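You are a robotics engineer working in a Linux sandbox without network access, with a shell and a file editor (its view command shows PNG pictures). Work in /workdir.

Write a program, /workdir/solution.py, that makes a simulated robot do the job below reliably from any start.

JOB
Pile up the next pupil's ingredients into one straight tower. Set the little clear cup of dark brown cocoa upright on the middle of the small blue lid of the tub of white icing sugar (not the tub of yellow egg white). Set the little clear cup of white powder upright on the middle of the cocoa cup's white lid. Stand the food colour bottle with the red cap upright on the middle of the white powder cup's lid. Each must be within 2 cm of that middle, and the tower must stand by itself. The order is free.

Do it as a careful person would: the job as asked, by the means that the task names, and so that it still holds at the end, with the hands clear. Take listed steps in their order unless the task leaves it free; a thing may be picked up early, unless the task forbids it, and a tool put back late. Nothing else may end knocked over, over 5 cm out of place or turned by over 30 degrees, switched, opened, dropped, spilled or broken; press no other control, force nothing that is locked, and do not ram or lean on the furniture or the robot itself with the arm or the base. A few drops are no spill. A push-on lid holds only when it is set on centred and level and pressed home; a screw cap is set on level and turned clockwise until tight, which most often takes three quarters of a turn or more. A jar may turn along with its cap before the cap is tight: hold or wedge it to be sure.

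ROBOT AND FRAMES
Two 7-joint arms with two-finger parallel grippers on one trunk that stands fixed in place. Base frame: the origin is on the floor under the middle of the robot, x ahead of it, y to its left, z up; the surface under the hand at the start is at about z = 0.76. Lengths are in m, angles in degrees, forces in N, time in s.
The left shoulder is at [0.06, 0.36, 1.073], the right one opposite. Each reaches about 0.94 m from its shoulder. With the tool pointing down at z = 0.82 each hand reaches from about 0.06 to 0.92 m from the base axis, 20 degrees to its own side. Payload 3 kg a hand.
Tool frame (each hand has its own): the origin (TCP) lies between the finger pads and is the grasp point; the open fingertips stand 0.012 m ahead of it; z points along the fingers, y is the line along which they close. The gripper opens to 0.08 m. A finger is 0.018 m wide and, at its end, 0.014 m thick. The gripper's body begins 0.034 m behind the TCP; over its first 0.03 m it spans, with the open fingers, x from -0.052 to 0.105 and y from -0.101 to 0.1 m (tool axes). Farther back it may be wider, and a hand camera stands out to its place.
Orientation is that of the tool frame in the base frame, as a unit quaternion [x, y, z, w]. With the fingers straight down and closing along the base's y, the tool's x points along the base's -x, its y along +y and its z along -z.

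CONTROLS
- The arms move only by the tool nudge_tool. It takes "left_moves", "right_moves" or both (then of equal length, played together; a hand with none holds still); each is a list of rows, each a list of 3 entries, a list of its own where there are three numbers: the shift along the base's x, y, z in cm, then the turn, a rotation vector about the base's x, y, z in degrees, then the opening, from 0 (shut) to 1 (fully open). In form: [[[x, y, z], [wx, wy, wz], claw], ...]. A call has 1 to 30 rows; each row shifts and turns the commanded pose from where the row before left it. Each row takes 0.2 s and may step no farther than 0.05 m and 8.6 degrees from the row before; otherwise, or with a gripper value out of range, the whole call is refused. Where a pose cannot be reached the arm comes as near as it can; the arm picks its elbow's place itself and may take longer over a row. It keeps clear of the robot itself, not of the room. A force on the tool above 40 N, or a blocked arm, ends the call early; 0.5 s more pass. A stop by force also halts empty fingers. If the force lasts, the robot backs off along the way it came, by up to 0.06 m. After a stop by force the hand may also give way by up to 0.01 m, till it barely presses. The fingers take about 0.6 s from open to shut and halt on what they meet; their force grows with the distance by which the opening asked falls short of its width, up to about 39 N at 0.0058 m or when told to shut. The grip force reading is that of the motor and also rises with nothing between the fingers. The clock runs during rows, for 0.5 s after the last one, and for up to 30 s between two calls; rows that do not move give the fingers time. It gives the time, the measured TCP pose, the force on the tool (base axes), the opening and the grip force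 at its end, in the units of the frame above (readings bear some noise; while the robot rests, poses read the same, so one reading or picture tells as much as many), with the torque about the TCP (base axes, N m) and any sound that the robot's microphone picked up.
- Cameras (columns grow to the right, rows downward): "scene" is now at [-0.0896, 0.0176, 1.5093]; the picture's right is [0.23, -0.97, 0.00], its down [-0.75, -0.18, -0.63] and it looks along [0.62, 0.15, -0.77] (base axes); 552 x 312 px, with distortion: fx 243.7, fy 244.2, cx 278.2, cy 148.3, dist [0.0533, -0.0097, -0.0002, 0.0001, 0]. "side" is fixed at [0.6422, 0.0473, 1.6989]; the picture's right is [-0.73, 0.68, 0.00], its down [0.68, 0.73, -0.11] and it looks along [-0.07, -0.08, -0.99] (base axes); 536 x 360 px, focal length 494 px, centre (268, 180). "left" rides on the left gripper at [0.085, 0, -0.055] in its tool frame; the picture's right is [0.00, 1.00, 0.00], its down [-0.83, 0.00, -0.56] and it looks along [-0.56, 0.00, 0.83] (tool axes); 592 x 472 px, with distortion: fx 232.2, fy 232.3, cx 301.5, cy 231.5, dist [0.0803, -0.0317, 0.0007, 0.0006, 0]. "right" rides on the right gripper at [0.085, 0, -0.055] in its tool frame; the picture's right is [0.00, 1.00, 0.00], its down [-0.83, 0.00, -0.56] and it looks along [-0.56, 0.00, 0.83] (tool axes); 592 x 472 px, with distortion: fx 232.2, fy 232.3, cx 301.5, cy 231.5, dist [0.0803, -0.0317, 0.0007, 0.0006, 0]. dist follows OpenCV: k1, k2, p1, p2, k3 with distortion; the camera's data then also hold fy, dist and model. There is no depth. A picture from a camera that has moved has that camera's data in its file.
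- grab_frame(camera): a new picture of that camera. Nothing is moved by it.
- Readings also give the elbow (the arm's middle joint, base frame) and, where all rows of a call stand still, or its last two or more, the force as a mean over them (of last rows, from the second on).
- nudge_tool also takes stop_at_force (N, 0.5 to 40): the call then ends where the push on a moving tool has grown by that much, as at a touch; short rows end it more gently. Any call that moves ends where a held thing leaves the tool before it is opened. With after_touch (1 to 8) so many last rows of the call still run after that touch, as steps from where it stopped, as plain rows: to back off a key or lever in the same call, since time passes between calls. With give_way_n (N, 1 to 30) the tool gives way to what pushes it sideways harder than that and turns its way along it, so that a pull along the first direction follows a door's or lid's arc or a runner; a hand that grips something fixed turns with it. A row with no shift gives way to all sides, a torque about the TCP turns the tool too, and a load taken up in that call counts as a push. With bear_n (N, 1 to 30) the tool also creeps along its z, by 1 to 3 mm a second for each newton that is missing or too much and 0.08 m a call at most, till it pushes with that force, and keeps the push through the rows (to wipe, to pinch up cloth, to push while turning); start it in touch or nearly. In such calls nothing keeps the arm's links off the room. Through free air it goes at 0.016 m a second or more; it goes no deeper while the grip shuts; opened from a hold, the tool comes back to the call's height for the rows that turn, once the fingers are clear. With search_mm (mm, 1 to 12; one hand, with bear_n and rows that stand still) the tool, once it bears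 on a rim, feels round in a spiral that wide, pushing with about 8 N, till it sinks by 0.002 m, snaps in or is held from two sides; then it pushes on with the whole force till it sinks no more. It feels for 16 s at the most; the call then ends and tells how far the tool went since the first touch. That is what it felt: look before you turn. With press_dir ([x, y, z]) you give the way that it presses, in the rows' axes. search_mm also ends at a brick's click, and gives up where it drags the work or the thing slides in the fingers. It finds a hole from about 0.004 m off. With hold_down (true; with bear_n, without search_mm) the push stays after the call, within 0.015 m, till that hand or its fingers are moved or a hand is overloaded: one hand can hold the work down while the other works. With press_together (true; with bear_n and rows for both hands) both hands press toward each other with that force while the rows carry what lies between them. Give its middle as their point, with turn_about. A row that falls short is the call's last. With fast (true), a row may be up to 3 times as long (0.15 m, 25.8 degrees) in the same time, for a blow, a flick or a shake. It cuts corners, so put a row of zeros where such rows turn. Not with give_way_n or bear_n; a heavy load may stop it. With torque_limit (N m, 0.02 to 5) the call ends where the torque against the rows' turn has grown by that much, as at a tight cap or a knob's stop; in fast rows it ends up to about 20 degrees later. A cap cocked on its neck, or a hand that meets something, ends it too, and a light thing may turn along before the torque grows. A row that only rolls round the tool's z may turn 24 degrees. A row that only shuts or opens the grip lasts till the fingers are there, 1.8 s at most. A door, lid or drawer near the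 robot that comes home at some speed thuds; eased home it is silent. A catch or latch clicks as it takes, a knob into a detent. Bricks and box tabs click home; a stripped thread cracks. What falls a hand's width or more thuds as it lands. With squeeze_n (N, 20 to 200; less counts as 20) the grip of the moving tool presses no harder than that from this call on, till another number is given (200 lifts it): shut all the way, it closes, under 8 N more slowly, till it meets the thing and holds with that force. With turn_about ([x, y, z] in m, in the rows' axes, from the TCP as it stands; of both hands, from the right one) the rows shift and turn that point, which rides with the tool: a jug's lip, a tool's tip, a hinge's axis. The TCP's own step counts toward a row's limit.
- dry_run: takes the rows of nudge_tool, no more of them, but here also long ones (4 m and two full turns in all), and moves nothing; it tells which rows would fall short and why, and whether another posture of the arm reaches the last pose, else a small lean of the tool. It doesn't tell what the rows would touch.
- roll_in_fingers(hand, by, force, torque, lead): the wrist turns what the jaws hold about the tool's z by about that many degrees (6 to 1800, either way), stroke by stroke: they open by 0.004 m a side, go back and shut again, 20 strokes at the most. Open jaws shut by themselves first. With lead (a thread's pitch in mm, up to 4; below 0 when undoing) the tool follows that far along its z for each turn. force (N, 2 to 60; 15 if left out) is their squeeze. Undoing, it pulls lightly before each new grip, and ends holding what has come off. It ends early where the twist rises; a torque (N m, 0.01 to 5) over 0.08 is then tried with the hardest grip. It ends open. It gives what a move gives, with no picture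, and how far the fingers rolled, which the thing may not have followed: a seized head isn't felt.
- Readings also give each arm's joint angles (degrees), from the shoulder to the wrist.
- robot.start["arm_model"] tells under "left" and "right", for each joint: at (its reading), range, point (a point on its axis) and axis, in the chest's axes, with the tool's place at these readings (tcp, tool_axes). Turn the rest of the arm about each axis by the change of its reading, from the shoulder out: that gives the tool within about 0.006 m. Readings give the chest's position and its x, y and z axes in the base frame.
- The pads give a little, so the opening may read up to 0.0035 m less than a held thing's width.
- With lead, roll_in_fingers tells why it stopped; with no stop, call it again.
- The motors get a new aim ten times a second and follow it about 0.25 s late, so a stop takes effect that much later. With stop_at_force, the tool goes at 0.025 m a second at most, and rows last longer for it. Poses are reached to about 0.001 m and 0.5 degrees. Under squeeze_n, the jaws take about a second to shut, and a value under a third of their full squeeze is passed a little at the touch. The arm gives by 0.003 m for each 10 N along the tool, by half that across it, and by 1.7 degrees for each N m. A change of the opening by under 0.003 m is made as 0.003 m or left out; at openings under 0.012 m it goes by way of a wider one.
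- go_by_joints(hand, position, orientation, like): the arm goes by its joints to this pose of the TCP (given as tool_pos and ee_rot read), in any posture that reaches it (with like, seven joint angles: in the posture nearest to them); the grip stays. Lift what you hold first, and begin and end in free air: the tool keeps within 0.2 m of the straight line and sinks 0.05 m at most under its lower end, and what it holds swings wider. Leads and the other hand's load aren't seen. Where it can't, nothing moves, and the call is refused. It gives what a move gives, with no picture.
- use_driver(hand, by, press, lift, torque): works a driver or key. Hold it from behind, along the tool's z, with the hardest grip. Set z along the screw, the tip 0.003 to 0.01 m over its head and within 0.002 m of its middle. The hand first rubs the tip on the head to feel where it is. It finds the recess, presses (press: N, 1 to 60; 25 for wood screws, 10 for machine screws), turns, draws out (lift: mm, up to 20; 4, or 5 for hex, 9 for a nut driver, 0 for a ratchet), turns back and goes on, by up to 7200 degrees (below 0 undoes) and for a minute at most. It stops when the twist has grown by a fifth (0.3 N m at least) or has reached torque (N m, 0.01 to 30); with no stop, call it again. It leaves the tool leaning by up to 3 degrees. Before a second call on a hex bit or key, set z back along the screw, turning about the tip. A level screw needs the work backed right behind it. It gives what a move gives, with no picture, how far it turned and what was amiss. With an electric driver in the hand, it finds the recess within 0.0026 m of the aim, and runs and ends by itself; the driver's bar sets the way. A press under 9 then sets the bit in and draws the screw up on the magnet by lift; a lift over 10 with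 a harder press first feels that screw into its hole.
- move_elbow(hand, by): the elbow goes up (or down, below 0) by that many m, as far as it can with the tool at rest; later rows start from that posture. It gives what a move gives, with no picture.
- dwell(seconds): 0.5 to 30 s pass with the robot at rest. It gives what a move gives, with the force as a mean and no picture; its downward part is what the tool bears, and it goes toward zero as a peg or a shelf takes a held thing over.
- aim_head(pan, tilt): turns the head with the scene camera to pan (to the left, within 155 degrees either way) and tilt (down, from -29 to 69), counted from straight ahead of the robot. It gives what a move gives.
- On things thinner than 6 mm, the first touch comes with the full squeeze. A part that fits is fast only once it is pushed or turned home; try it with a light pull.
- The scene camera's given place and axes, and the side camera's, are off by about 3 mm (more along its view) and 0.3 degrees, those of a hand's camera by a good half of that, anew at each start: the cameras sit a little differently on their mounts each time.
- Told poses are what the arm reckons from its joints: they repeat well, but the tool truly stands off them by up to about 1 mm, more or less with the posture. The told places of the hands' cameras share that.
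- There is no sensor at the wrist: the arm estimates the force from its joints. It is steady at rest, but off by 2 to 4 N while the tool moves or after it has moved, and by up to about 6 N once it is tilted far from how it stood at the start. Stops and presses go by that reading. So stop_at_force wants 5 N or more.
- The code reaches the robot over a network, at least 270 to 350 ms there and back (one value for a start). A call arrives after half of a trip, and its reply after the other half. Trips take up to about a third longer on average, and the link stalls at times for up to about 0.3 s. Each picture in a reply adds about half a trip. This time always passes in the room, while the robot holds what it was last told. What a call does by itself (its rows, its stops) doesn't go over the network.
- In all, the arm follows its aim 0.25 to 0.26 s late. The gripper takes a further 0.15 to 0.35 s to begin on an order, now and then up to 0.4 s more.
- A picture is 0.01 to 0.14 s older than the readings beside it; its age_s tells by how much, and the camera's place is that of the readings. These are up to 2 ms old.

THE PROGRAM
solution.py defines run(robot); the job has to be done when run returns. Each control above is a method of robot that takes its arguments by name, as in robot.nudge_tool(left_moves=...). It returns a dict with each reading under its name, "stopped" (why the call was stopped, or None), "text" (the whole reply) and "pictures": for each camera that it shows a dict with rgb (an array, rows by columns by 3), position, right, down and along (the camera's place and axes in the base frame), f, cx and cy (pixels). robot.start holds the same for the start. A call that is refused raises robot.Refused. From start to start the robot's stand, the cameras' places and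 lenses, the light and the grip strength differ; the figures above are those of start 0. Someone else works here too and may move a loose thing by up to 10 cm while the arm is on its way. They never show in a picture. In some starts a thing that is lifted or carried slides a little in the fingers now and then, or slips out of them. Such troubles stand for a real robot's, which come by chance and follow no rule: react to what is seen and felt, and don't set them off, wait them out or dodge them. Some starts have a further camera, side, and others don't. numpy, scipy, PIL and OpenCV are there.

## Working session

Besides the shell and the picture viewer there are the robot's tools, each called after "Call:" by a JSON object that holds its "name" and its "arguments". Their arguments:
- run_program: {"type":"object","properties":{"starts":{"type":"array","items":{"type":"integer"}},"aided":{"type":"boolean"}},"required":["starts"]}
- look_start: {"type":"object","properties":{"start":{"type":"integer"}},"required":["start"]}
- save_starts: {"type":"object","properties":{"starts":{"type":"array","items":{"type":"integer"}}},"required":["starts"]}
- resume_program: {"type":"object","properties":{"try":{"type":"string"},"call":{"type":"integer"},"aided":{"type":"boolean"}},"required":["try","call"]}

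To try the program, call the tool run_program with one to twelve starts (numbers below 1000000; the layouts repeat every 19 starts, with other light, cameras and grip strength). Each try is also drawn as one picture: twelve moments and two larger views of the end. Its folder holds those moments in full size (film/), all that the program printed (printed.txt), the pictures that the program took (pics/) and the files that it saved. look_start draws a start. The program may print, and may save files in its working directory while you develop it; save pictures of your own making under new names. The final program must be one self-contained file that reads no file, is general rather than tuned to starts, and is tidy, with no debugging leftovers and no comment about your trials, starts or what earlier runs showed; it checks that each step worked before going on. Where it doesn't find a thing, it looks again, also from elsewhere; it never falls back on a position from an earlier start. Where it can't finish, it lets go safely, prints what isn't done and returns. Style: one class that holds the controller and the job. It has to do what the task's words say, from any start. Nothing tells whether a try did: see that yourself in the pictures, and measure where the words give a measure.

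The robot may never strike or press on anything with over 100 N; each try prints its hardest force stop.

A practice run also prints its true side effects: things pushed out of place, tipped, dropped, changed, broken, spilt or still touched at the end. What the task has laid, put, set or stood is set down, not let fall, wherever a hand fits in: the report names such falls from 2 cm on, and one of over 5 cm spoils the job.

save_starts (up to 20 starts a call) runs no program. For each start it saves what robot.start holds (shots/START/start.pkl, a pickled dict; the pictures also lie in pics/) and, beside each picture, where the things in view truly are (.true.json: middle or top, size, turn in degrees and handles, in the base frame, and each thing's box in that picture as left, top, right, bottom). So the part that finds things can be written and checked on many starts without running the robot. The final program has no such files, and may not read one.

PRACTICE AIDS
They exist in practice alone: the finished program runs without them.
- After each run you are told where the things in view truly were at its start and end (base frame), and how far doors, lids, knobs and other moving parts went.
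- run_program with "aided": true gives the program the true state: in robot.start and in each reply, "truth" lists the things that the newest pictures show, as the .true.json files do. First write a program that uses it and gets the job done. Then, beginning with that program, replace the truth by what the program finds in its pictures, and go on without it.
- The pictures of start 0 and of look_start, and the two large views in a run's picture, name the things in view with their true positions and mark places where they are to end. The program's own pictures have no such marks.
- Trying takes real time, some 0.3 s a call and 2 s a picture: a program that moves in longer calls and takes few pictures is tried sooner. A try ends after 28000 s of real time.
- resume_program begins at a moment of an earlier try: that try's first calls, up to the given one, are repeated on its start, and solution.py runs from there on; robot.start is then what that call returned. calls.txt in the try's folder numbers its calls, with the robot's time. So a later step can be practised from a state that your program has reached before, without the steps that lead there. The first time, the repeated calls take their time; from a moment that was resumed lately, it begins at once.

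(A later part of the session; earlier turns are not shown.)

Call:
{"name": "run_program", "arguments": {"starts": [200,201,202,203,205,207], "aided": true}}

```text
start 200: the program ran to its end; ended at 442 s after 268 calls; force stops 0; side effects: tartar cup tipped; colour red tipped; picture: runs/018_start200/film.png
truly, at the start (base frame, m): cocoa portion cup middle [0.8, 0.1, 0.774], turned -90.0 degrees; small blue lid middle [0.62, 0.05, 0.818], turned -90.0 degrees; cream of tartar portion cup middle [0.82, -0.05, 0.774], turned -90.0 degrees; white lid middle [0.8, 0.1, 0.789], turned -90.0 degrees; red food colour bottle middle [0.65, -0.12, 0.801], turned -90.0 degrees; white lid middle [0.82, -0.05, 0.789], turned -90.0 degrees; lid middle [0.65, -0.12, 0.838], turned -90.0 degrees; dial middle [0.72, -0.27, 0.808], turned to 0.0 degrees (shut 0.0, open 355.0); kitchen timer middle [0.72, -0.27, 0.777], turned -100.0 degrees; lid middle [0.84, -0.305, 0.838], turned -82.0 degrees; icing sugar tub middle [0.62, 0.05, 0.788], turned -90.0 degrees; green food colour bottle middle [0.84, -0.305, 0.801], turned -82.0 degrees; lid middle [0.9, -0.25, 0.838], turned -74.0 degrees; clamshell lid middle [0.734, 0.425, 1.026], turned to 180.0 degrees (shut 0.0, open 180.0); lid middle [0.9, -0.305, 0.838], turned -66.0 degrees; blue food colour bottle middle [0.9, -0.25, 0.801], turned -74.0 degrees
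truly, at the end (base frame, m): cocoa portion cup middle [0.62, 0.051, 0.833], turned -119.0 degrees; small blue lid middle [0.62, 0.051, 0.818], turned -89.0 degrees; cream of tartar portion cup middle [0.561, 0.13, 0.777], turned 169.0 degrees; white lid middle [0.62, 0.051, 0.848], turned -119.0 degrees; red food colour bottle middle [0.612, -0.082, 0.776], turned -147.0 degrees; white lid middle [0.561, 0.13, 0.763], turned 169.0 degrees; clamshell lid middle [0.734, 0.425, 1.026], turned to 180.0 degrees (shut 0.0, open 180.0); paper gift bag middle [0.74, 0.431, 0.894]; piping template sheet middle [0.757, 0.434, 0.897], its own corners [[0.722, 0.517, 0.76], [0.789, 0.35, 0.76], [0.781, 0.347, 1.036], [0.713, 0.514, 1.036]], 15% lying open; clear clamshell box middle [0.736, 0.426, 0.846], turned 112.0 degrees; sponge middle [0.67, -0.49, 0.776]; dial middle [0.72, -0.27, 0.808], turned to 0.0 degrees (shut 0.0, open 355.0)
truly, parts that move: dial turns from 0 (shut) to 355 (open) degrees: 0 at the start, 0 to 0 on the way, 0 at the end; clamshell lid turns from 0 (shut) to 180 (open) degrees: 180 at the start, 180 to 180 on the way, 180 at the end; white mixer whisk turns from 0 (shut) to 360 (open) degrees: 0 at the start, 0 to 0 on the way, 0 at the end; white mixer planetary hub turns from 0 (shut) to 360 (open) degrees: -0 at the start, -0 to -0 on the way, -0 at the end; kitchen scale tare button slides from 0 (shut) to 2 (open) mm: -0 at the start, -0 to -0 on the way, -0 at the end
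toppled toward 120
Picking up the red food colour bottle: it lies on its side.
Setback: the hand met something on its way down to the red food colour bottle
Setback: the white powder cup is not where it was looked for
Setback: the white powder cup is not where it was looked for
Setting the cocoa cup again: it is off the middle.
Setback: the white powder cup is not where it was looked for
Setback: the white powder cup is not where it was looked for
Setback: the white powder cup is not where it was looked for
Setback: the white powder cup is not where it was looked for
Setback: the white powder cup is not where it was looked for
Setback: the white powder cup is not where it was looked for
Setback: the white powder cup is not where it was looked for
Setback: the white powder cup is not where it was looked for
Setback: the white powder cup is not where it was looked for
Setback: the white powder cup is not where it was looked for
Setback: the white powder cup is not where it was looked for
Setback: the white powder cup is not where it was looked for
Not done: the white powder cup was not seen in its place on the tower.
Not done: the red food colour bottle was not seen in its place on the tower.

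start 201: the program ran to its end; ended at 349 s after 185 calls; force stops 0; side effects: none; picture: runs/018_start201/film.png
truly, at the start (base frame, m): cocoa portion cup middle [0.75, 0.1, 0.774], turned -90.0 degrees; small blue lid middle [0.57, 0.05, 0.818], turned -90.0 degrees; cream of tartar portion cup middle [0.77, -0.05, 0.774], turned -90.0 degrees; white lid middle [0.75, 0.1, 0.789], turned -90.0 degrees; red food colour bottle middle [0.6, -0.12, 0.801], turned -90.0 degrees; white lid middle [0.77, -0.05, 0.789], turned -90.0 degrees; clamshell lid middle [0.684, 0.425, 1.026], turned to 180.0 degrees (shut 0.0, open 180.0); paper gift bag middle [0.69, 0.431, 0.894]; piping template sheet middle [0.707, 0.434, 0.897], its own corners [[0.672, 0.517, 0.76], [0.739, 0.35, 0.76], [0.731, 0.347, 1.036], [0.663, 0.514, 1.036]], 15% lying open; lid middle [0.6, -0.12, 0.838], turned -90.0 degrees; dial middle [0.67, -0.27, 0.808], turned to 0.0 degrees (shut 0.0, open 355.0); icing sugar tub middle [0.57, 0.05, 0.788], turned -90.0 degrees; paper gift bag middle [0.901, 0.391, 0.937]; kitchen timer middle [0.67, -0.27, 0.777], turned -100.0 degrees; lid middle [0.79, -0.305, 0.838], turned -82.0 degrees; green food colour bottle middle [0.79, -0.305, 0.801], turned -82.0 degrees
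truly, at the end (base frame, m): cocoa portion cup middle [0.572, 0.049, 0.833], turned -115.0 degrees; small blue lid middle [0.57, 0.05, 0.818], turned -90.0 degrees; cream of tartar portion cup middle [0.57, 0.049, 0.864], turned -49.0 degrees; white lid middle [0.572, 0.049, 0.847], turned -115.0 degrees; red food colour bottle middle [0.569, 0.048, 0.921], turned 24.0 degrees; white lid middle [0.57, 0.049, 0.878], turned -49.0 degrees; clamshell lid middle [0.684, 0.425, 1.026], turned to 180.0 degrees (shut 0.0, open 180.0); paper gift bag middle [0.69, 0.431, 0.894]; piping template sheet middle [0.707, 0.434, 0.897], its own corners [[0.672, 0.517, 0.76], [0.739, 0.35, 0.76], [0.731, 0.347, 1.036], [0.663, 0.514, 1.036]], 15% lying open; sponge middle [0.62, -0.49, 0.776]; lid middle [0.569, 0.048, 0.958], turned 24.0 degrees; dial middle [0.67, -0.27, 0.808], turned to 0.0 degrees (shut 0.0, open 355.0); kitchen timer middle [0.67, -0.27, 0.777], turned -100.0 degrees; kitchen scale tare button middle [0.684, -0.485, 0.779], slid to -0.0 (shut 0.0, open 0.002)
truly, parts that move: clamshell lid turns from 0 (shut) to 180 (open) degrees: 180 at the start, 180 to 180 on the way, 180 at the end; dial turns from 0 (shut) to 355 (open) degrees: 0 at the start, 0 to 0 on the way, 0 at the end; kitchen scale tare button slides from 0 (shut) to 2 (open) mm: -0 at the start, -0 to -0 on the way, -0 at the end; white mixer whisk turns from 0 (shut) to 360 (open) degrees: 0 at the start, 0 to 0 on the way, 0 at the end; white mixer planetary hub turns from 0 (shut) to 360 (open) degrees: -0 at the start, -0 to -0 on the way, -0 at the end
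toppled toward 98
Setting the white powder cup again: it is off the middle.
Picking up the red food colour bottle: it lies on its side.
Picking up the red food colour bottle: it lies on its side.
The tower stands.

start 202: the program ran to its end; ended at 501 s after 309 calls; force stops 0; side effects: colour red tipped; tartar cup/cap was pushed out of place; picture: runs/018_start202/film.png
truly, at the start (base frame, m): cocoa portion cup middle [0.75, 0.05, 0.774], turned -90.0 degrees; small blue lid middle [0.57, 0.0, 0.818], turned -90.0 degrees; cream of tartar portion cup middle [0.77, -0.1, 0.774], turned -90.0 degrees; white lid middle [0.75, 0.05, 0.789], turned -90.0 degrees; red food colour bottle middle [0.6, -0.17, 0.801], turned -90.0 degrees; white lid middle [0.77, -0.1, 0.789], turned -90.0 degrees; clamshell lid middle [0.684, 0.375, 1.026], turned to 180.0 degrees (shut 0.0, open 180.0); paper gift bag middle [0.69, 0.381, 0.894]; piping template sheet middle [0.707, 0.384, 0.897], its own corners [[0.672, 0.467, 0.76], [0.739, 0.3, 0.76], [0.731, 0.297, 1.036], [0.663, 0.464, 1.036]], 15% lying open; dial middle [0.67, -0.32, 0.808], turned to 0.0 degrees (shut 0.0, open 355.0); lid middle [0.6, -0.17, 0.838], turned -90.0 degrees; kitchen timer middle [0.67, -0.32, 0.777], turned -100.0 degrees; lid middle [0.79, -0.355, 0.838], turned -82.0 degrees; paper gift bag middle [0.901, 0.341, 0.937]; piping template sheet middle [0.918, 0.343, 0.938], its own corners [[0.896, 0.43, 0.801], [0.939, 0.255, 0.801], [0.93, 0.253, 1.076], [0.886, 0.428, 1.076]], 15% lying open; green food colour bottle middle [0.79, -0.355, 0.801], turned -82.0 degrees
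truly, at the end (base frame, m): cocoa portion cup middle [0.567, 0.005, 0.833], turned -156.0 degrees; small blue lid middle [0.568, 0.005, 0.818], turned -89.0 degrees; cream of tartar portion cup middle [0.521, 0.106, 0.774], turned -77.0 degrees; white lid middle [0.566, 0.006, 0.849], turned -159.0 degrees; red food colour bottle middle [0.619, -0.124, 0.776], turned -29.0 degrees; white lid middle [0.458, 0.081, 0.763], turned 176.0 degrees; clamshell lid middle [0.684, 0.375, 1.026], turned to 180.0 degrees (shut 0.0, open 180.0); paper gift bag middle [0.69, 0.381, 0.894]; piping template sheet middle [0.707, 0.384, 0.897], its own corners [[0.672, 0.467, 0.76], [0.739, 0.3, 0.76], [0.731, 0.297, 1.036], [0.663, 0.464, 1.036]], 15% lying open; dial middle [0.67, -0.32, 0.808], turned to 0.0 degrees (shut 0.0, open 355.0); sponge middle [0.62, -0.54, 0.776]; kitchen timer middle [0.67, -0.32, 0.777], turned -100.0 degrees; kitchen scale tare button middle [0.684, -0.535, 0.779], slid to -0.0 (shut 0.0, open 0.002)
truly, parts that move: clamshell lid turns from 0 (shut) to 180 (open) degrees: 180 at the start, 180 to 180 on the way, 180 at the end; dial turns from 0 (shut) to 355 (open) degrees: 0 at the start, 0 to 0 on the way, 0 at the end; kitchen scale tare button slides from 0 (shut) to 2 (open) mm: -0 at the start, -0 to -0 on the way, -0 at the end; white mixer whisk turns from 0 (shut) to 360 (open) degrees: 0 at the start, 0 to 0 on the way, 0 at the end; white mixer planetary hub turns from 0 (shut) to 360 (open) degrees: -0 at the start, -0 to -0 on the way, -0 at the end
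toppled toward 42
Picking up the red food colour bottle: it lies on its side.
Setback: the hand met something on its way down to the red food colour bottle
Setting the cocoa cup again: it is off the middle.
Setback: the white powder cup is not where it was looked for
Setback: the fingers did not close on the white powder cup
Setback: the fingers did not close on the white powder cup
Setback: the fingers did not close on the white powder cup
Setback: the fingers did not close on the white powder cup
Setback: the white powder cup is not where it was looked for
Setback: the fingers did not close on the white powder cup
Setback: the white powder cup is not where it was looked for
Setback: the fingers did not close on the white powder cup
Setback: the fingers did not close on the white powder cup
Setback: the white powder cup is not where it was looked for
Setback: the white powder cup is not in sight
Setback: the white powder cup is not where it was looked for
Setback: the fingers did not close on the white powder cup
Not done: the white powder cup was not seen in its place on the tower.
Not done: the red food colour bottle was not seen in its place on the tower.

start 203: the program ran to its end; ended at 327 s after 201 calls; force stops 0; side effects: cocoa cup tipped; tartar cup tipped; colour red tipped; picture: runs/018_start203/film.png
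truly, at the start (base frame, m): cocoa portion cup middle [0.7, 0.1, 0.774], turned -90.0 degrees; small blue lid middle [0.52, 0.05, 0.818], turned -90.0 degrees; cream of tartar portion cup middle [0.72, -0.05, 0.774], turned -90.0 degrees; white lid middle [0.7, 0.1, 0.789], turned -90.0 degrees; red food colour bottle middle [0.55, -0.12, 0.801], turned -90.0 degrees; white lid middle [0.72, -0.05, 0.789], turned -90.0 degrees; dial middle [0.62, -0.27, 0.808], turned to 0.0 degrees (shut 0.0, open 355.0); lid middle [0.55, -0.12, 0.838], turned -90.0 degrees; lid middle [0.74, -0.305, 0.838], turned -82.0 degrees; kitchen timer middle [0.62, -0.27, 0.777], turned -100.0 degrees; lid middle [0.8, -0.25, 0.838], turned -74.0 degrees; green food colour bottle middle [0.74, -0.305, 0.801], turned -82.0 degrees; lid middle [0.8, -0.305, 0.838], turned -66.0 degrees; clamshell lid middle [0.633, 0.425, 1.026], turned to 180.0 degrees (shut 0.0, open 180.0); blue food colour bottle middle [0.8, -0.25, 0.801], turned -74.0 degrees; yellow food colour bottle middle [0.8, -0.305, 0.801], turned -66.0 degrees
truly, at the end (base frame, m): cocoa portion cup middle [0.523, 0.057, 0.843], turned -60.0 degrees; small blue lid middle [0.521, 0.053, 0.818], turned -90.0 degrees; cream of tartar portion cup middle [0.574, 0.146, 0.777], turned 3.0 degrees; white lid middle [0.515, 0.046, 0.848], turned -60.0 degrees; red food colour bottle middle [0.514, -0.084, 0.776], turned -123.0 degrees; white lid middle [0.574, 0.146, 0.763], turned 3.0 degrees; clamshell lid middle [0.633, 0.425, 1.026], turned to 180.0 degrees (shut 0.0, open 180.0); paper gift bag middle [0.64, 0.431, 0.894]; piping template sheet middle [0.657, 0.434, 0.897], its own corners [[0.622, 0.517, 0.76],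 [0.689, 0.35, 0.76], [0.681, 0.347, 1.036], [0.613, 0.514, 1.036]], 15% lying open; sponge middle [0.57, -0.49, 0.776]; dial middle [0.62, -0.27, 0.808], turned to 0.0 degrees (shut 0.0, open 355.0); kitchen scale tare button middle [0.634, -0.485, 0.779], slid to -0.0 (shut 0.0, open 0.002); kitchen timer middle [0.62, -0.27, 0.777], turned -100.0 degrees; lid middle [0.74, -0.305, 0.838], turned -82.0 degrees
truly, parts that move: dial turns from 0 (shut) to 355 (open) degrees: 0 at the start, 0 to 0 on the way, 0 at the end; clamshell lid turns from 0 (shut) to 180 (open) degrees: 180 at the start, 180 to 180 on the way, 180 at the end; kitchen scale tare button slides from 0 (shut) to 2 (open) mm: -0 at the start, -0 to -0 on the way, -0 at the end; white mixer whisk turns from 0 (shut) to 360 (open) degrees: 0 at the start, 0 to 0 on the way, 0 at the end; white mixer planetary hub turns from 0 (shut) to 360 (open) degrees: -0 at the start, -0 to -0 on the way, -0 at the end
toppled toward 146
Picking up the red food colour bottle: it lies on its side.
Setback: the hand met something on its way down to the red food colour bottle
Setback: the white powder cup is not where it was looked for
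Setback: the white powder cup is not in sight
Setback: the white powder cup is not in sight
Setback: the white powder cup is not where it was looked for
Setback: the white powder cup is not where it was looked for
Setback: the white powder cup is not where it was looked for
Setback: the white powder cup is not in sight
Setback: the white powder cup is not in sight
Setback: the white powder cup is not where it was looked for
Setback: the white powder cup is not where it was looked for
Setback: the white powder cup is not where it was looked for
Setback: the white powder cup is not in sight
Setback: the white powder cup is not where it was looked for
Setback: the white powder cup is not where it was looked for
Setback: the white powder cup is not where it was looked for
Not done: the white powder cup was not seen in its place on the tower.
Not done: the red food colour bottle was not seen in its place on the tower.

start 205: the program ran to its end; ended at 461 s after 240 calls; force stops 0; side effects: none; picture: runs/018_start205/film.png
truly, at the start (base frame, m): cocoa portion cup middle [0.75, 0.1, 0.774], turned -90.0 degrees; small blue lid middle [0.57, 0.05, 0.818], turned -90.0 degrees; cream of tartar portion cup middle [0.77, -0.05, 0.774], turned -90.0 degrees; white lid middle [0.75, 0.1, 0.789], turned -90.0 degrees; red food colour bottle middle [0.6, -0.12, 0.801], turned -90.0 degrees; white lid middle [0.77, -0.05, 0.789], turned -90.0 degrees; lid middle [0.6, -0.12, 0.838], turned -90.0 degrees; dial middle [0.67, -0.27, 0.808], turned to 0.0 degrees (shut 0.0, open 355.0); clamshell lid middle [0.684, 0.425, 1.026], turned to 180.0 degrees (shut 0.0, open 180.0); kitchen timer middle [0.67, -0.27, 0.777], turned -100.0 degrees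; paper gift bag middle [0.69, 0.431, 0.894]; piping template sheet middle [0.707, 0.434, 0.897], its own corners [[0.672, 0.517, 0.76], [0.739, 0.35, 0.76], [0.731, 0.347, 1.036], [0.663, 0.514, 1.036]], 15% lying open; icing sugar tub middle [0.57, 0.05, 0.788], turned -90.0 degrees; clear clamshell box middle [0.686, 0.426, 0.846], turned 112.0 degrees; lid middle [0.79, -0.305, 0.838], turned -82.0 degrees; green food colour bottle middle [0.79, -0.305, 0.801], turned -82.0 degrees
truly, at the end (base frame, m): cocoa portion cup middle [0.594, 0.067, 0.833], turned -114.0 degrees; small blue lid middle [0.601, 0.062, 0.818], turned -89.0 degrees; cream of tartar portion cup middle [0.6, 0.069, 0.864], turned -70.0 degrees; white lid middle [0.594, 0.067, 0.847], turned -114.0 degrees; red food colour bottle middle [0.6, 0.065, 0.921], turned -39.0 degrees; white lid middle [0.6, 0.069, 0.878], turned -70.0 degrees; clamshell lid middle [0.684, 0.425, 1.026], turned to 180.0 degrees (shut 0.0, open 180.0); paper gift bag middle [0.69, 0.431, 0.894]; piping template sheet middle [0.707, 0.434, 0.897], its own corners [[0.672, 0.517, 0.76], [0.739, 0.35, 0.76], [0.731, 0.347, 1.036], [0.663, 0.514, 1.036]], 15% lying open; clear clamshell box middle [0.686, 0.426, 0.846], turned 112.0 degrees; sponge middle [0.62, -0.49, 0.776]; lid middle [0.6, 0.065, 0.958], turned -39.0 degrees; dial middle [0.67, -0.27, 0.808], turned to 0.0 degrees (shut 0.0, open 355.0); kitchen timer middle [0.67, -0.27, 0.777], turned -100.0 degrees; kitchen scale tare button middle [0.684, -0.485, 0.779], slid to -0.0 (shut 0.0, open 0.002)
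truly, parts that move: dial turns from 0 (shut) to 355 (open) degrees: 0 at the start, 0 to 0 on the way, 0 at the end; clamshell lid turns from 0 (shut) to 180 (open) degrees: 180 at the start, 180 to 180 on the way, 180 at the end; clamshell lid turns from 0 (shut) to 180 (open) degrees: 180 at the start, 180 to 180 on the way, 180 at the end; clamshell lid turns from 0 (shut) to 180 (open) degrees: 180 at the start, 180 to 180 on the way, 180 at the end; kitchen scale tare button slides from 0 (shut) to 2 (open) mm: -0 at the start, -0 to -0 on the way, -0 at the end; white mixer whisk turns from 0 (shut) to 360 (open) degrees: 0 at the start, 0 to 0 on the way, 0 at the end; white mixer planetary hub turns from 0 (shut) to 360 (open) degrees: -0 at the start, -0 to -0 on the way, -0 at the end
toppled toward 173
Picking up the red food colour bottle: it lies on its side.
Setback: the hand met something on its way down to the red food colour bottle
Picking up the red food colour bottle: it lies on its side.
Setback: the hand met something on its way down to the red food colour bottle
Setting the white powder cup again: it is off the middle.
Picking up the red food colour bottle: it lies on its side.
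Setback: stopped in row 4 (right hand): the held thing left the tool; the commanded pose is now the measured one
Picking up the red food colour bottle: it lies on its side.
Setback: stopped in row 5 (right hand): the held thing left the tool; the commanded pose is now the measured one
Picking up the red food colour bottle: it lies on its side.
Setback: the red food colour bottle slipped out of the fingers
Picking up the red food colour bottle: it lies on its side.
The tower stands.

start 207: the program ran to its end; ended at 638 s after 377 calls; force stops 0; side effects: none; picture: runs/018_start207/film.png
truly, at the start (base frame, m): cocoa portion cup middle [0.75, 0.1, 0.774], turned -90.0 degrees; small blue lid middle [0.57, 0.05, 0.818], turned -90.0 degrees; cream of tartar portion cup middle [0.77, -0.05, 0.774], turned -90.0 degrees; white lid middle [0.75, 0.1, 0.789], turned -90.0 degrees; red food colour bottle middle [0.6, -0.12, 0.801], turned -90.0 degrees; white lid middle [0.77, -0.05, 0.789], turned -90.0 degrees; icing sugar tub middle [0.57, 0.05, 0.788], turned -90.0 degrees; lid middle [0.6, -0.12, 0.838], turned -90.0 degrees; dial middle [0.67, -0.27, 0.808], turned to 0.0 degrees (shut 0.0, open 355.0); lid middle [0.79, -0.305, 0.838], turned -82.0 degrees; kitchen timer middle [0.67, -0.27, 0.777], turned -100.0 degrees; clamshell lid middle [0.683, 0.425, 1.026], turned to 180.0 degrees (shut 0.0, open 180.0); paper gift bag middle [0.69, 0.431, 0.894]; lid middle [0.85, -0.25, 0.838], turned -74.0 degrees; piping template sheet middle [0.707, 0.434, 0.897], its own corners [[0.672, 0.517, 0.76], [0.739, 0.35, 0.76], [0.731, 0.347, 1.036], [0.663, 0.514, 1.036]], 15% lying open; green food colour bottle middle [0.79, -0.305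, 0.801], turned -82.0 degrees
truly, at the end (base frame, m): cocoa portion cup middle [0.569, 0.048, 0.833], turned -56.0 degrees; small blue lid middle [0.57, 0.05, 0.818], turned -90.0 degrees; cream of tartar portion cup middle [0.568, 0.046, 0.864], turned -68.0 degrees; white lid middle [0.569, 0.048, 0.847], turned -56.0 degrees; red food colour bottle middle [0.568, 0.044, 0.921], turned 84.0 degrees; white lid middle [0.568, 0.046, 0.878], turned -68.0 degrees; clamshell lid middle [0.683, 0.425, 1.026], turned to 180.0 degrees (shut 0.0, open 180.0); paper gift bag middle [0.69, 0.431, 0.894]; piping template sheet middle [0.707, 0.434, 0.897], its own corners [[0.672, 0.517, 0.76], [0.739, 0.35, 0.76], [0.731, 0.347, 1.036], [0.663, 0.514, 1.036]], 15% lying open; sponge middle [0.62, -0.49, 0.776]; lid middle [0.568, 0.044, 0.958], turned 84.0 degrees; dial middle [0.67, -0.27, 0.808], turned to 0.0 degrees (shut 0.0, open 355.0); kitchen timer middle [0.67, -0.27, 0.777], turned -100.0 degrees; kitchen scale tare button middle [0.684, -0.485, 0.779], slid to -0.0 (shut 0.0, open 0.002)
truly, parts that move: dial turns from 0 (shut) to 355 (open) degrees: 0 at the start, 0 to 0 on the way, 0 at the end; clamshell lid turns from 0 (shut) to 180 (open) degrees: 180 at the start, 180 to 180 on the way, 180 at the end; clamshell lid turns from 0 (shut) to 180 (open) degrees: 180 at the start, 180 to 180 on the way, 180 at the end; clamshell lid turns from 0 (shut) to 180 (open) degrees: 180 at the start, 180 to 180 on the way, 180 at the end; kitchen scale tare button slides from 0 (shut) to 2 (open) mm: -0 at the start, -0 to -0 on the way, -0 at the end; white mixer whisk turns from 0 (shut) to 360 (open) degrees: 0 at the start, 0 to 0 on the way, 0 at the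 end; white mixer planetary hub turns from 0 (shut) to 360 (open) degrees: -0 at the start, -0 to -0 on the way, -0 at the end
toppled toward 183
Setback: the white powder cup slipped out of the fingers
Picking up the red food colour bottle: it lies on its side.
Setback: the right hand does not reach the place
Picking up the red food colour bottle: it lies on its side.
Setback: the right hand does not reach the place
Picking up the red food colour bottle: it lies on its side.
Setback: the right hand does not reach the place
Picking up the red food colour bottle: it lies on its side.
Setback: the right hand does not reach the place
Picking up the red food colour bottle: it lies on its side.
Setback: the right hand does not reach the place
Picking up the red food colour bottle: it lies on its side.
The tower stands.
```

```bash
cd /workdir && for s in 200 202 203 205; do echo == $s; grep -n -m1 -A12 -E "find_lying \S+ [0-9]" runs/018_start$s/dev.log | cut -c1-190; done
```

```text
== 200
111:[137.1] find_lying (0.46s) 0.75 [ 0.591 -0.052  0.776] 123
112-[140.6] nudge (0.00s) right n=4 {} -> [  0.5917  -0.0514   0.9611  30.3998 -10.0768   0.1215] w 0.0801 g 0.1 F [-1.0, -1.5, 0.3] 
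113-[140.6] look (0.07s) pic 15 right at [  0.5917  -0.0514   0.9611  30.3998 -10.0768   0.1215]
114-[140.6] find_lying (0.07s) 0.89 [ 0.592 -0.053  0.776] 124
115-[140.6] choose (0.00s) [  0.592  -0.053   0.776 124.    -35.      0.   ]
116-[145.9] nudge (0.00s) right n=14 {} -> [  0.5937  -0.0542   0.9317 124.1856 -34.9773   0.1748] w 0.0801 g 0.1 F [-0.7, 0.5, 1.6] 
117-[147.3] nudge (0.00s) right n=3 {} -> [  0.5933  -0.054    0.846  124.2216 -35.1205   0.1302] w 0.0801 g 0.1 F [-1.0, 0.2, -0.3] 
118-[147.3] look (0.07s) pic 16 right at [  0.5933  -0.054    0.846  124.2216 -35.1205   0.1302]
119-[147.3] find_lying (0.06s) 0.97 [ 0.595  -0.0535  0.776 ] 123
120-[149.0] nudge (0.00s) right n=1 {} -> [  0.5958  -0.055    0.8461 124.1856 -34.9773   0.1748] w 0.0801 g 0.1 F [-1.3, 0.3, -0.9] 
121-[151.8] nudge (0.00s) right n=12 {'stop_at_force': 8} -> [  0.5962  -0.0546   0.8086 124.0663 -35.0532  -0.0252] w 0.0801 g 0.2 F [-1.5, -1.5, 0.0] stopped in row 9 (right hand): the for
122-[154.4] nudge (0.00s) right n=9 {} -> [  0.5958  -0.0551   0.9326 124.1036 -35.1044   0.0928] w 0.0801 g 0.0 F [-0.1, -1.1, 1.1] 
123-[158.7] nudge (0.00s) right n=17 {} -> [ 0.4991  0.0303  1.0697 15.0607 -0.0686  0.356 ] w 0.0801 g 0.1 F [-0.1, -2.6, -0.4] 
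== 202
111:[126.6] find_lying (0.52s) 0.67 [ 0.636  -0.0905  0.776 ] 62
112-[129.2] nudge (0.00s) right n=3 {} -> [ 0.6357 -0.0903  0.9613 25.5214 -9.605   0.1762] w 0.0799 g 0.1 F [1.5, 0.5, -0.8] 
113-[129.2] look (0.08s) pic 15 right at [ 0.6357 -0.0903  0.9613 25.5214 -9.605   0.1762]
114-[129.2] find_lying (0.08s) 0.89 [ 0.636  -0.0915  0.776 ] 61
115-[129.2] choose (0.00s) [  0.636   -0.0915   0.776   61.     -35.       0.    ]
116-[132.3] nudge (0.00s) right n=7 {} -> [  0.6364  -0.092    0.9311  61.2383 -35.0003   0.2979] w 0.0799 g 0.0 F [0.7, -0.6, 1.8] 
117-[133.8] nudge (0.00s) right n=3 {} -> [  0.6379  -0.0901   0.8537  63.341  -33.7943   2.8942] w 0.0799 g 0.1 F [1.7, -2.8, 20.3] 
118-[133.8] look (0.08s) pic 16 right at [  0.6379  -0.0901   0.8537  63.341  -33.7943   2.8942]
119-[133.8] find_lying (0.06s) 0.96 [ 0.6355 -0.093   0.776 ] 60
120-[135.4] nudge (0.00s) right n=1 {} -> [  0.637   -0.0938   0.855   61.8753 -34.3462   1.3624] w 0.0799 g 0.1 F [3.1, -5.8, 23.5] 
121-[137.9] nudge (0.01s) right n=13 {'stop_at_force': 8} -> [  0.634   -0.0943   0.8134  59.4652 -36.1005  -2.4155] w 0.0799 g 0.0 F [0.8, -0.8, 1.2] stopped in row 8 (right hand): the forc
122-[140.4] nudge (0.00s) right n=8 {} -> [  0.6335  -0.0941   0.9319  59.4255 -36.1539  -2.5331] w 0.0799 g 0.0 F [1.1, -0.4, -0.8] 
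123-[143.0] nudge (0.00s) right n=9 {} -> [ 0.5     0.0298  1.0689 14.5911  0.1137 -0.0146] w 0.0799 g 0.0 F [0.1, 0.0, 0.7] 
== 203
111:[134.3] find_lying (0.45s) 0.82 [ 0.482  -0.0655  0.776 ] 148
112-[137.2] nudge (0.00s) right n=4 {} -> [  0.4818  -0.0665   0.9612  34.848  -10.1688   0.1841] w 0.0800 g 0.0 F [-0.1, -0.9, 3.4] 
113-[137.2] look (0.07s) pic 15 right at [  0.4818  -0.0665   0.9612  34.848  -10.1688   0.1841]
114-[137.2] find_lying (0.07s) 0.81 [ 0.4815 -0.0665  0.776 ] 148
115-[137.2] choose (0.00s) [  0.4815  -0.0665   0.776  148.     -35.       0.    ]
116-[142.4] nudge (0.00s) right n=17 {} -> [  0.4813  -0.0675   0.9311 148.2131 -35.4911   0.0663] w 0.0800 g 0.0 F [0.3, 0.7, 2.6] 
117-[144.0] nudge (0.00s) right n=3 {} -> [  0.4813  -0.0674   0.8445 147.9184 -35.5055  -0.028 ] w 0.0800 g 0.1 F [-0.4, -0.1, 0.7] 
118-[144.0] look (0.07s) pic 16 right at [  0.4813  -0.0674   0.8445 147.9184 -35.5055  -0.028 ]
119-[144.0] find_lying (0.06s) 0.90 [ 0.488 -0.066  0.776] 147
120-[145.7] nudge (0.00s) right n=1 {} -> [  0.4881  -0.068    0.8449 147.8426 -35.4211   0.0967] w 0.0800 g 0.1 F [0.3, 0.2, 1.4] 
121-[148.5] nudge (0.00s) right n=12 {'stop_at_force': 8} -> [  0.4882  -0.0673   0.8066 147.5378 -35.3944  -0.4963] w 0.0800 g 0.0 F [2.5, -0.2, 1.2] stopped in row 9 (right hand): the forc
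122-[151.2] nudge (0.00s) right n=9 {} -> [  0.4882  -0.0679   0.9323 147.8838 -35.4513   0.2254] w 0.0800 g 0.1 F [1.0, 0.6, 2.9] 
123-[156.2] nudge (0.00s) right n=20 {} -> [ 0.5004  0.0307  1.0705 15.2885 -0.3103  0.2729] w 0.0800 g 0.0 F [1.5, 0.2, 1.6] 
== 205
111:[136.2] find_lying (0.53s) 0.81 [ 0.5275 -0.047   0.776 ] 167
112-[139.2] nudge (0.00s) right n=4 {} -> [ 0.5273 -0.0476  0.9617 33.8563 -9.6948  0.0719] w 0.0800 g 0.1 F [0.1, 0.0, -1.1] 
113-[139.2] look (0.08s) pic 15 right at [ 0.5273 -0.0476  0.9617 33.8563 -9.6948  0.0719]
114-[139.2] find_lying (0.07s) 0.88 [ 0.5275 -0.047   0.776 ] 167
115-[139.2] choose (0.00s) [  0.5275  -0.047    0.776  167.     -35.       0.    ]
116-[145.1] nudge (0.00s) right n=20 {} -> [  0.5269  -0.0474   0.9317 167.3175 -34.8885  -0.1333] w 0.0800 g 0.0 F [-0.4, -0.1, 1.6] 
117-[146.6] nudge (0.00s) right n=3 {} -> [  0.5273  -0.0471   0.8463 166.9618 -34.8889  -0.1257] w 0.0800 g 0.1 F [-1.1, 2.7, -1.3] 
118-[146.6] look (0.08s) pic 16 right at [  0.5273  -0.0471   0.8463 166.9618 -34.8889  -0.1257]
119-[146.6] find_lying (0.06s) 0.97 [ 0.529 -0.049  0.776] 167
120-[148.4] nudge (0.00s) right n=1 {} -> [  0.5288  -0.0494   0.8453 166.9667 -34.7803  -0.1105] w 0.0800 g 0.0 F [0.0, 3.7, -1.5] 
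121-[150.3] nudge (0.00s) right n=12 {'stop_at_force': 8} -> [  0.5292  -0.0494   0.8313 166.7464 -34.8595  -0.4319] w 0.0800 g 0.0 F [-0.5, 2.1, -1.5] stopped in row 4 (right hand): the for
122-[152.7] nudge (0.00s) right n=7 {} -> [  0.5282  -0.0497   0.932  166.9202 -34.8764  -0.2581] w 0.0800 g 0.0 F [0.2, 0.9, -0.6] 
123-[158.2] nudge (0.00s) right n=23 {} -> [ 0.4991  0.0313  1.0706 15.1741 -0.      0.    ] w 0.0800 g 0.1 F [-2.4, -0.5, -2.4] 
```

```bash
cd /workdir && grep -v nudge runs/018_start201/dev.log | sed -n 14,50p | cut -c1-170; echo; grep -n -B14 -A4 RAISED runs/018_start207/dev.log | head -50| cut -c1-190
```

```text
[53.8] look (0.08s) pic 5 left at [  0.6966   0.1246   0.929  -20.2351   9.5437   0.0716]
[53.8] find (0.02s) CUP near [0.7527 0.1033 0.76  ] 0.024: 0.86 [0.7494 0.0993 0.76  ]
[53.8] choose (0.01s) [  0.7494   0.0993   0.7778 -35.7144   0.       0.    ]
[59.3] look (0.07s) pic 6 left at [  0.7492   0.1      0.8251 -35.7469   0.109    0.0352]
[59.3] find (0.01s) CUP near [0.7494 0.0993 0.76  ] 0.012: 0.98 [0.7487 0.1    0.76  ]
[68.0] check_hold (0.00s) slide 0.0000 w 0.0486 F 20.3
[70.5] check_hold (0.00s) slide 0.0000 w 0.0486 F 19.9
[70.5] choose (0.01s) [  0.5694   0.05     0.8368 -61.323    0.       0.    ]
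[73.5] look (0.07s) pic 7 left at [  0.5687   0.0496   0.8986 -61.3379   0.0986   0.0585]
[73.5] check_hold (0.00s) slide 0.0000 w 0.0486 F 20.0
[73.5] find (0.04s) TUB near [0.5694 0.05   0.76  ] 0.12: 0.82 [0.5697 0.0497 0.76  ]
[99.2] look (0.08s) pic 8 right at [ 0.56   -0.0814  1.0713 10.3268 -0.0935  0.2386]
[99.2] find (0.07s) TUB near [0.64 0.   0.76] 0.44: 0.95 [0.5694 0.0497 0.76  ]
[101.9] look (0.07s) pic 9 right at [ 0.6039  0.0766  0.9704 38.9414 -5.0735  0.0918]
[101.9] find (0.01s) TUB near [0.5694 0.0497 0.76  ] 0.03: 0.99 [0.5697 0.0497 0.76  ]
[101.9] find (0.02s) CUP near [0.5697 0.0497 0.819 ] 0.044: 0.96 [0.571  0.0481 0.819 ]
[101.9] check_tower (0.11s) done 1 laid 1 offsets [ 0.      0.      0.0013 -0.0016  0.      0.      0.      0.    ]
[101.9] find (0.17s) CUP near [0.64 0.   0.76] 0.44: 0.57 [ 0.7713 -0.051   0.76  ]
[105.3] look (0.07s) pic 10 right at [ 0.7157 -0.0739  0.9306 23.625  10.105   0.1142]
[105.3] find (0.02s) CUP near [ 0.7713 -0.051   0.76  ] 0.024: 0.83 [ 0.7703 -0.0503  0.76  ]
[105.3] choose (0.01s) [ 0.7703 -0.0503  0.7778 23.5578 20.      0.    ]
[109.9] look (0.07s) pic 11 right at [ 0.7703 -0.051   0.827  23.9128 19.8692 -0.0896]
[109.9] find (0.01s) CUP near [ 0.7703 -0.0503  0.76  ] 0.012: 0.90 [ 0.7706 -0.05    0.76  ]
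[118.2] check_hold (0.00s) slide 0.0000 w 0.0489 F 20.5
[120.6] check_hold (0.00s) slide 0.0000 w 0.0489 F 19.7
[120.6] choose (0.00s) [ 0.571   0.0481  0.8668 38.7925 20.      0.    ]
[123.8] look (0.08s) pic 12 right at [ 0.5704  0.0473  0.9028 38.8105 19.8518 -0.1556]
[123.8] check_hold (0.00s) slide 0.0000 w 0.0489 F 20.3
[123.8] find (0.04s) TUB near [0.5697 0.0497 0.76  ] 0.12: 0.70 [0.57   0.0494 0.76  ]
[140.8] look (0.08s) pic 13 right at [ 0.5595 -0.0787  1.0687 10.2115  0.2691  0.4362]
[140.8] find (0.05s) TUB near [0.64 0.   0.76] 0.44: 0.72 [0.5693 0.0497 0.76  ]
[143.6] look (0.07s) pic 14 right at [ 0.6043  0.079   0.9684 38.9514 -4.7431  0.3401]
[143.6] find (0.01s) TUB near [0.5693 0.0497 0.76  ] 0.03: 0.70 [0.5693 0.0497 0.76  ]
[143.6] find (0.04s) CUP near [0.5693 0.0497 0.819 ] 0.044: 
[143.6] find (0.03s) CUP near [0.5706 0.0481 0.849 ] 0.044: 0.52 [0.5819 0.0355 0.849 ]
[143.6] check_tower (0.16s) done 1 laid 2 offsets [ 0.      0.      0.0013 -0.0016  0.      0.      0.      0.    ]
[146.0] look (0.07s) pic 15 right at [ 0.5338  0.0006  1.018  37.3339 10.3482  0.504 ]

72-[93.8] check_tower (0.11s) done 1 laid 1 offsets [ 0.     0.    -0.001 -0.002  0.     0.     0.     0.   ]
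73-[93.8] find (0.22s) CUP near [0.64 0.   0.76] 0.44: 0.42 [ 0.7753 -0.0527  0.76  ]
74-[96.6] nudge (0.00s) right n=5 {} -> [ 0.7193 -0.0764  0.93   23.1555  9.968   0.0661] w 0.0794 g 0.1 F [-0.3, 0.9, -1.7] 
75-[96.6] look (0.08s) pic 10 right at [ 0.7193 -0.0764  0.93   23.1555  9.968   0.0661]
76-[96.6] find (0.03s) CUP near [ 0.7753 -0.0527  0.76  ] 0.024: 0.66 [ 0.7713 -0.052   0.76  ]
77-[96.6] choose (0.01s) [ 0.7713 -0.052   0.7778 23.4131 20.      0.    ]
78-[99.2] nudge (0.00s) right n=2 {} -> [ 0.7705 -0.0519  0.9027 23.2804 19.8931  0.1351] w 0.0794 g 0.1 F [-1.2, 1.0, -2.9] 
79-[100.9] nudge (0.00s) right n=3 {} -> [ 0.771  -0.0521  0.8253 23.3053 19.9808 -0.0067] w 0.0794 g 0.1 F [-1.2, 0.6, -2.2] 
80-[100.9] look (0.08s) pic 11 right at [ 0.771  -0.0521  0.8253 23.3053 19.9808 -0.0067]
81-[100.9] find (0.02s) CUP near [ 0.7713 -0.052   0.76  ] 0.012: 0.84 [ 0.773  -0.0507  0.76  ]
82-[102.8] nudge (0.00s) right n=1 {} -> [ 0.7723 -0.0506  0.8254 23.3053 19.9808 -0.0067] w 0.0794 g 0.1 F [-1.6, 0.3, -2.7] 
83-[105.7] nudge (0.00s) right n=8 {'stop_at_force': 8} -> [ 0.7725 -0.0511  0.7783 23.1877 19.9848  0.014 ] w 0.0794 g 0.0 F [-0.4, 0.9, -0.4] 
84-[108.9] nudge (0.00s) right n=1 {'squeeze_n': 20} -> [ 0.7724 -0.0513  0.778  23.1877 19.9848  0.014 ] w 0.0496 g 17.2 F [-0.2, 1.0, -0.3] 
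85-[110.7] nudge (0.00s) right n=4 {} -> [ 0.7725 -0.0511  0.7929 23.1877 19.9848  0.014 ] w 0.0499 g 0.4 F [0.0, 1.3, -3.8] 
86:[110.7] check_hold RAISED RuntimeError('the white powder cup slipped out of the fingers')
87-[113.0] nudge (0.00s) right n=5 {} -> [ 0.7725 -0.0511  0.7928 23.1877 19.9848  0.014 ] w 0.0656 g 0.0 F [0.0, 1.3, -3.4] 
88-[114.0] nudge (0.00s) right n=1 {} -> [ 0.7725 -0.0512  0.7957 23.1877 19.9848  0.014 ] w 0.0656 g 0.1 F [-0.1, 1.1, -2.8] 
89-[115.4] nudge (0.00s) right n=1 {} -> [ 0.7725 -0.0511  0.7958 23.3053 19.9808 -0.0067] w 0.0794 g 0.0 F [0.1, 1.2, -2.7] 
90-[117.9] nudge (0.00s) right n=8 {} -> [ 0.7721 -0.0508  0.9018 23.3011 19.8703  0.0175] w 0.0794 g 0.1 F [-0.3, 1.6, -3.3] 
--
140-[169.2] find_lying (0.06s) 0.87 [ 0.517 -0.142  0.776] 193
141-[169.2] choose (0.00s) [   0.517   -0.142    0.776 -167.     -35.       0.   ]
142-[177.3] nudge (0.00s) right n=30 {} -> [   0.5176   -0.1435    0.9336 -160.3228  -33.8249    0.2092] w 0.0797 g 0.1 F [0.1, 2.4, -2.7] 
143-[178.5] nudge (0.00s) right n=1 {} -> [   0.5173   -0.1428    0.9315 -166.9569  -34.9974    0.1409] w 0.0797 g 0.0 F [-0.7, 1.7, -4.7] 
144-[180.0] nudge (0.00s) right n=3 {} -> [   0.5177   -0.1426    0.8447 -166.8947  -35.1277    0.2938] w 0.0797 g 0.0 F [-0.6, 1.4, -2.6] 
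145-[180.0] look (0.07s) pic 20 right at [   0.5177   -0.1426    0.8447 -166.8947  -35.1277    0.2938]
146-[180.0] find_lying (0.06s) 0.93 [ 0.5165 -0.138   0.776 ] 193
147-[181.8] nudge (0.00s) right n=1 {} -> [   0.5168   -0.1394    0.8449 -166.7672  -35.0149    0.3203] w 0.0797 g 0.0 F [-0.1, 1.0, -3.5] 
148-[185.5] nudge (0.00s) right n=12 {'stop_at_force': 8} -> [   0.5173   -0.1387    0.7761 -166.7672  -35.0149    0.3203] w 0.0797 g 0.1 F [-1.1, 1.9, -1.1] 
149-[190.0] nudge (0.00s) right n=1 {'squeeze_n': 20} -> [   0.5173   -0.1388    0.7763 -166.7672  -35.0149    0.3203] w 0.0189 g 21.1 F [-1.4, 1.9, -1.1] 
150-[191.7] nudge (0.00s) right n=4 {} -> [   0.5168   -0.1394    0.7917 -166.7672  -35.0149    0.3203] w 0.0189 g 20.2 F [-0.4, 1.9, -4.6] 
151-[191.7] check_hold (0.00s) slide 0.0000 w 0.0189 F 20.2
152-[195.4] nudge (0.00s) right n=14 {} -> [   0.5165   -0.1388    0.9876 -166.7672  -35.0149    0.3203] w 0.0189 g 20.5 F [0.2, 3.0, -4.6] 
153-[195.4] check_hold (0.00s) slide 0.0000 w 0.0189 F 20.5
154:[195.4] choose RAISED RuntimeError('the right hand does not reach the place')
155-[204.2] nudge (0.00s) right n=1 {} -> [   0.5165   -0.1388    0.9874 -166.7672  -35.0149    0.3203] w 0.0189 g 20.8 F [0.2, 2.9, -4.8] 
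156-[211.1] nudge (0.01s) right n=30 {'stop_at_force': 8} -> [   0.5172   -0.1392    0.868  -166.9569  -34.9974    0.1409] w 0.0189 g 20.4 F [-1.2, 1.7, -2.4] 
157-[216.2] nudge (0.00s) right n=21 {'stop_at_force': 8} -> [   0.5171   -0.1391    0.7841 -166.809   -35.0276    0.1877] w 0.0189 g 20.4 F [0.1, 1.3, -3.3] 
158-[219.5] nudge (0.00s) right n=19 {'stop_at_force': 5} -> [   0.5167   -0.1392    0.776  -166.7672  -35.0149    0.3203] w 0.0189 g 20.5 F [-0.8, 1.5, -2.4] stopped in row 12 (right hand):
--
175-[243.4] look (0.06s) pic 23 right at [  0.5149  -0.1403   0.962    5.9689 -10.1168  -0.1622]
176-[243.4] find_lying (0.06s) 0.90 [ 0.515  -0.1405  0.776 ] 193
177-[243.4] choose (0.00s) [   0.515    -0.1405    0.776  -167.      -35.        0.    ]
178-[251.2] nudge (0.00s) right n=25 {} -> [   0.5165   -0.14      0.9323 -166.6528  -34.7935   -0.0297] w 0.0800 g 0.1 F [-0.2, 2.0, -3.7] 
179-[252.7] nudge (0.00s) right n=3 {} -> [   0.5167   -0.1401    0.8454 -166.7387  -34.8934    0.0765] w 0.0800 g 0.0 F [-0.9, 2.4, -1.9] 
180-[252.7] look (0.06s) pic 24 right at [   0.5167   -0.1401    0.8454 -166.7387  -34.8934    0.0765]
181-[252.7] find_lying (0.06s) 0.96 [ 0.517 -0.137  0.776] 194
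182-[255.2] nudge (0.00s) right n=1 {} -> [   0.5185   -0.1377    0.8457 -166.785   -34.7974   -0.0712] w 0.0800 g 0.1 F [-0.7, 1.3, -3.4] 
183-[258.9] nudge (0.00s) right n=12 {'stop_at_force': 8} -> [   0.5192   -0.1374    0.7774 -166.785   -34.7974   -0.0712] w 0.0800 g 0.0 F [-0.9, 2.6, -2.1] 
184-[263.2] nudge (0.00s) right n=1 {'squeeze_n': 20} -> [   0.5192   -0.1375    0.777  -166.6528  -34.7935   -0.0297] w 0.0189 g 16.7 F [-1.1, 2.9, -2.7] 
```

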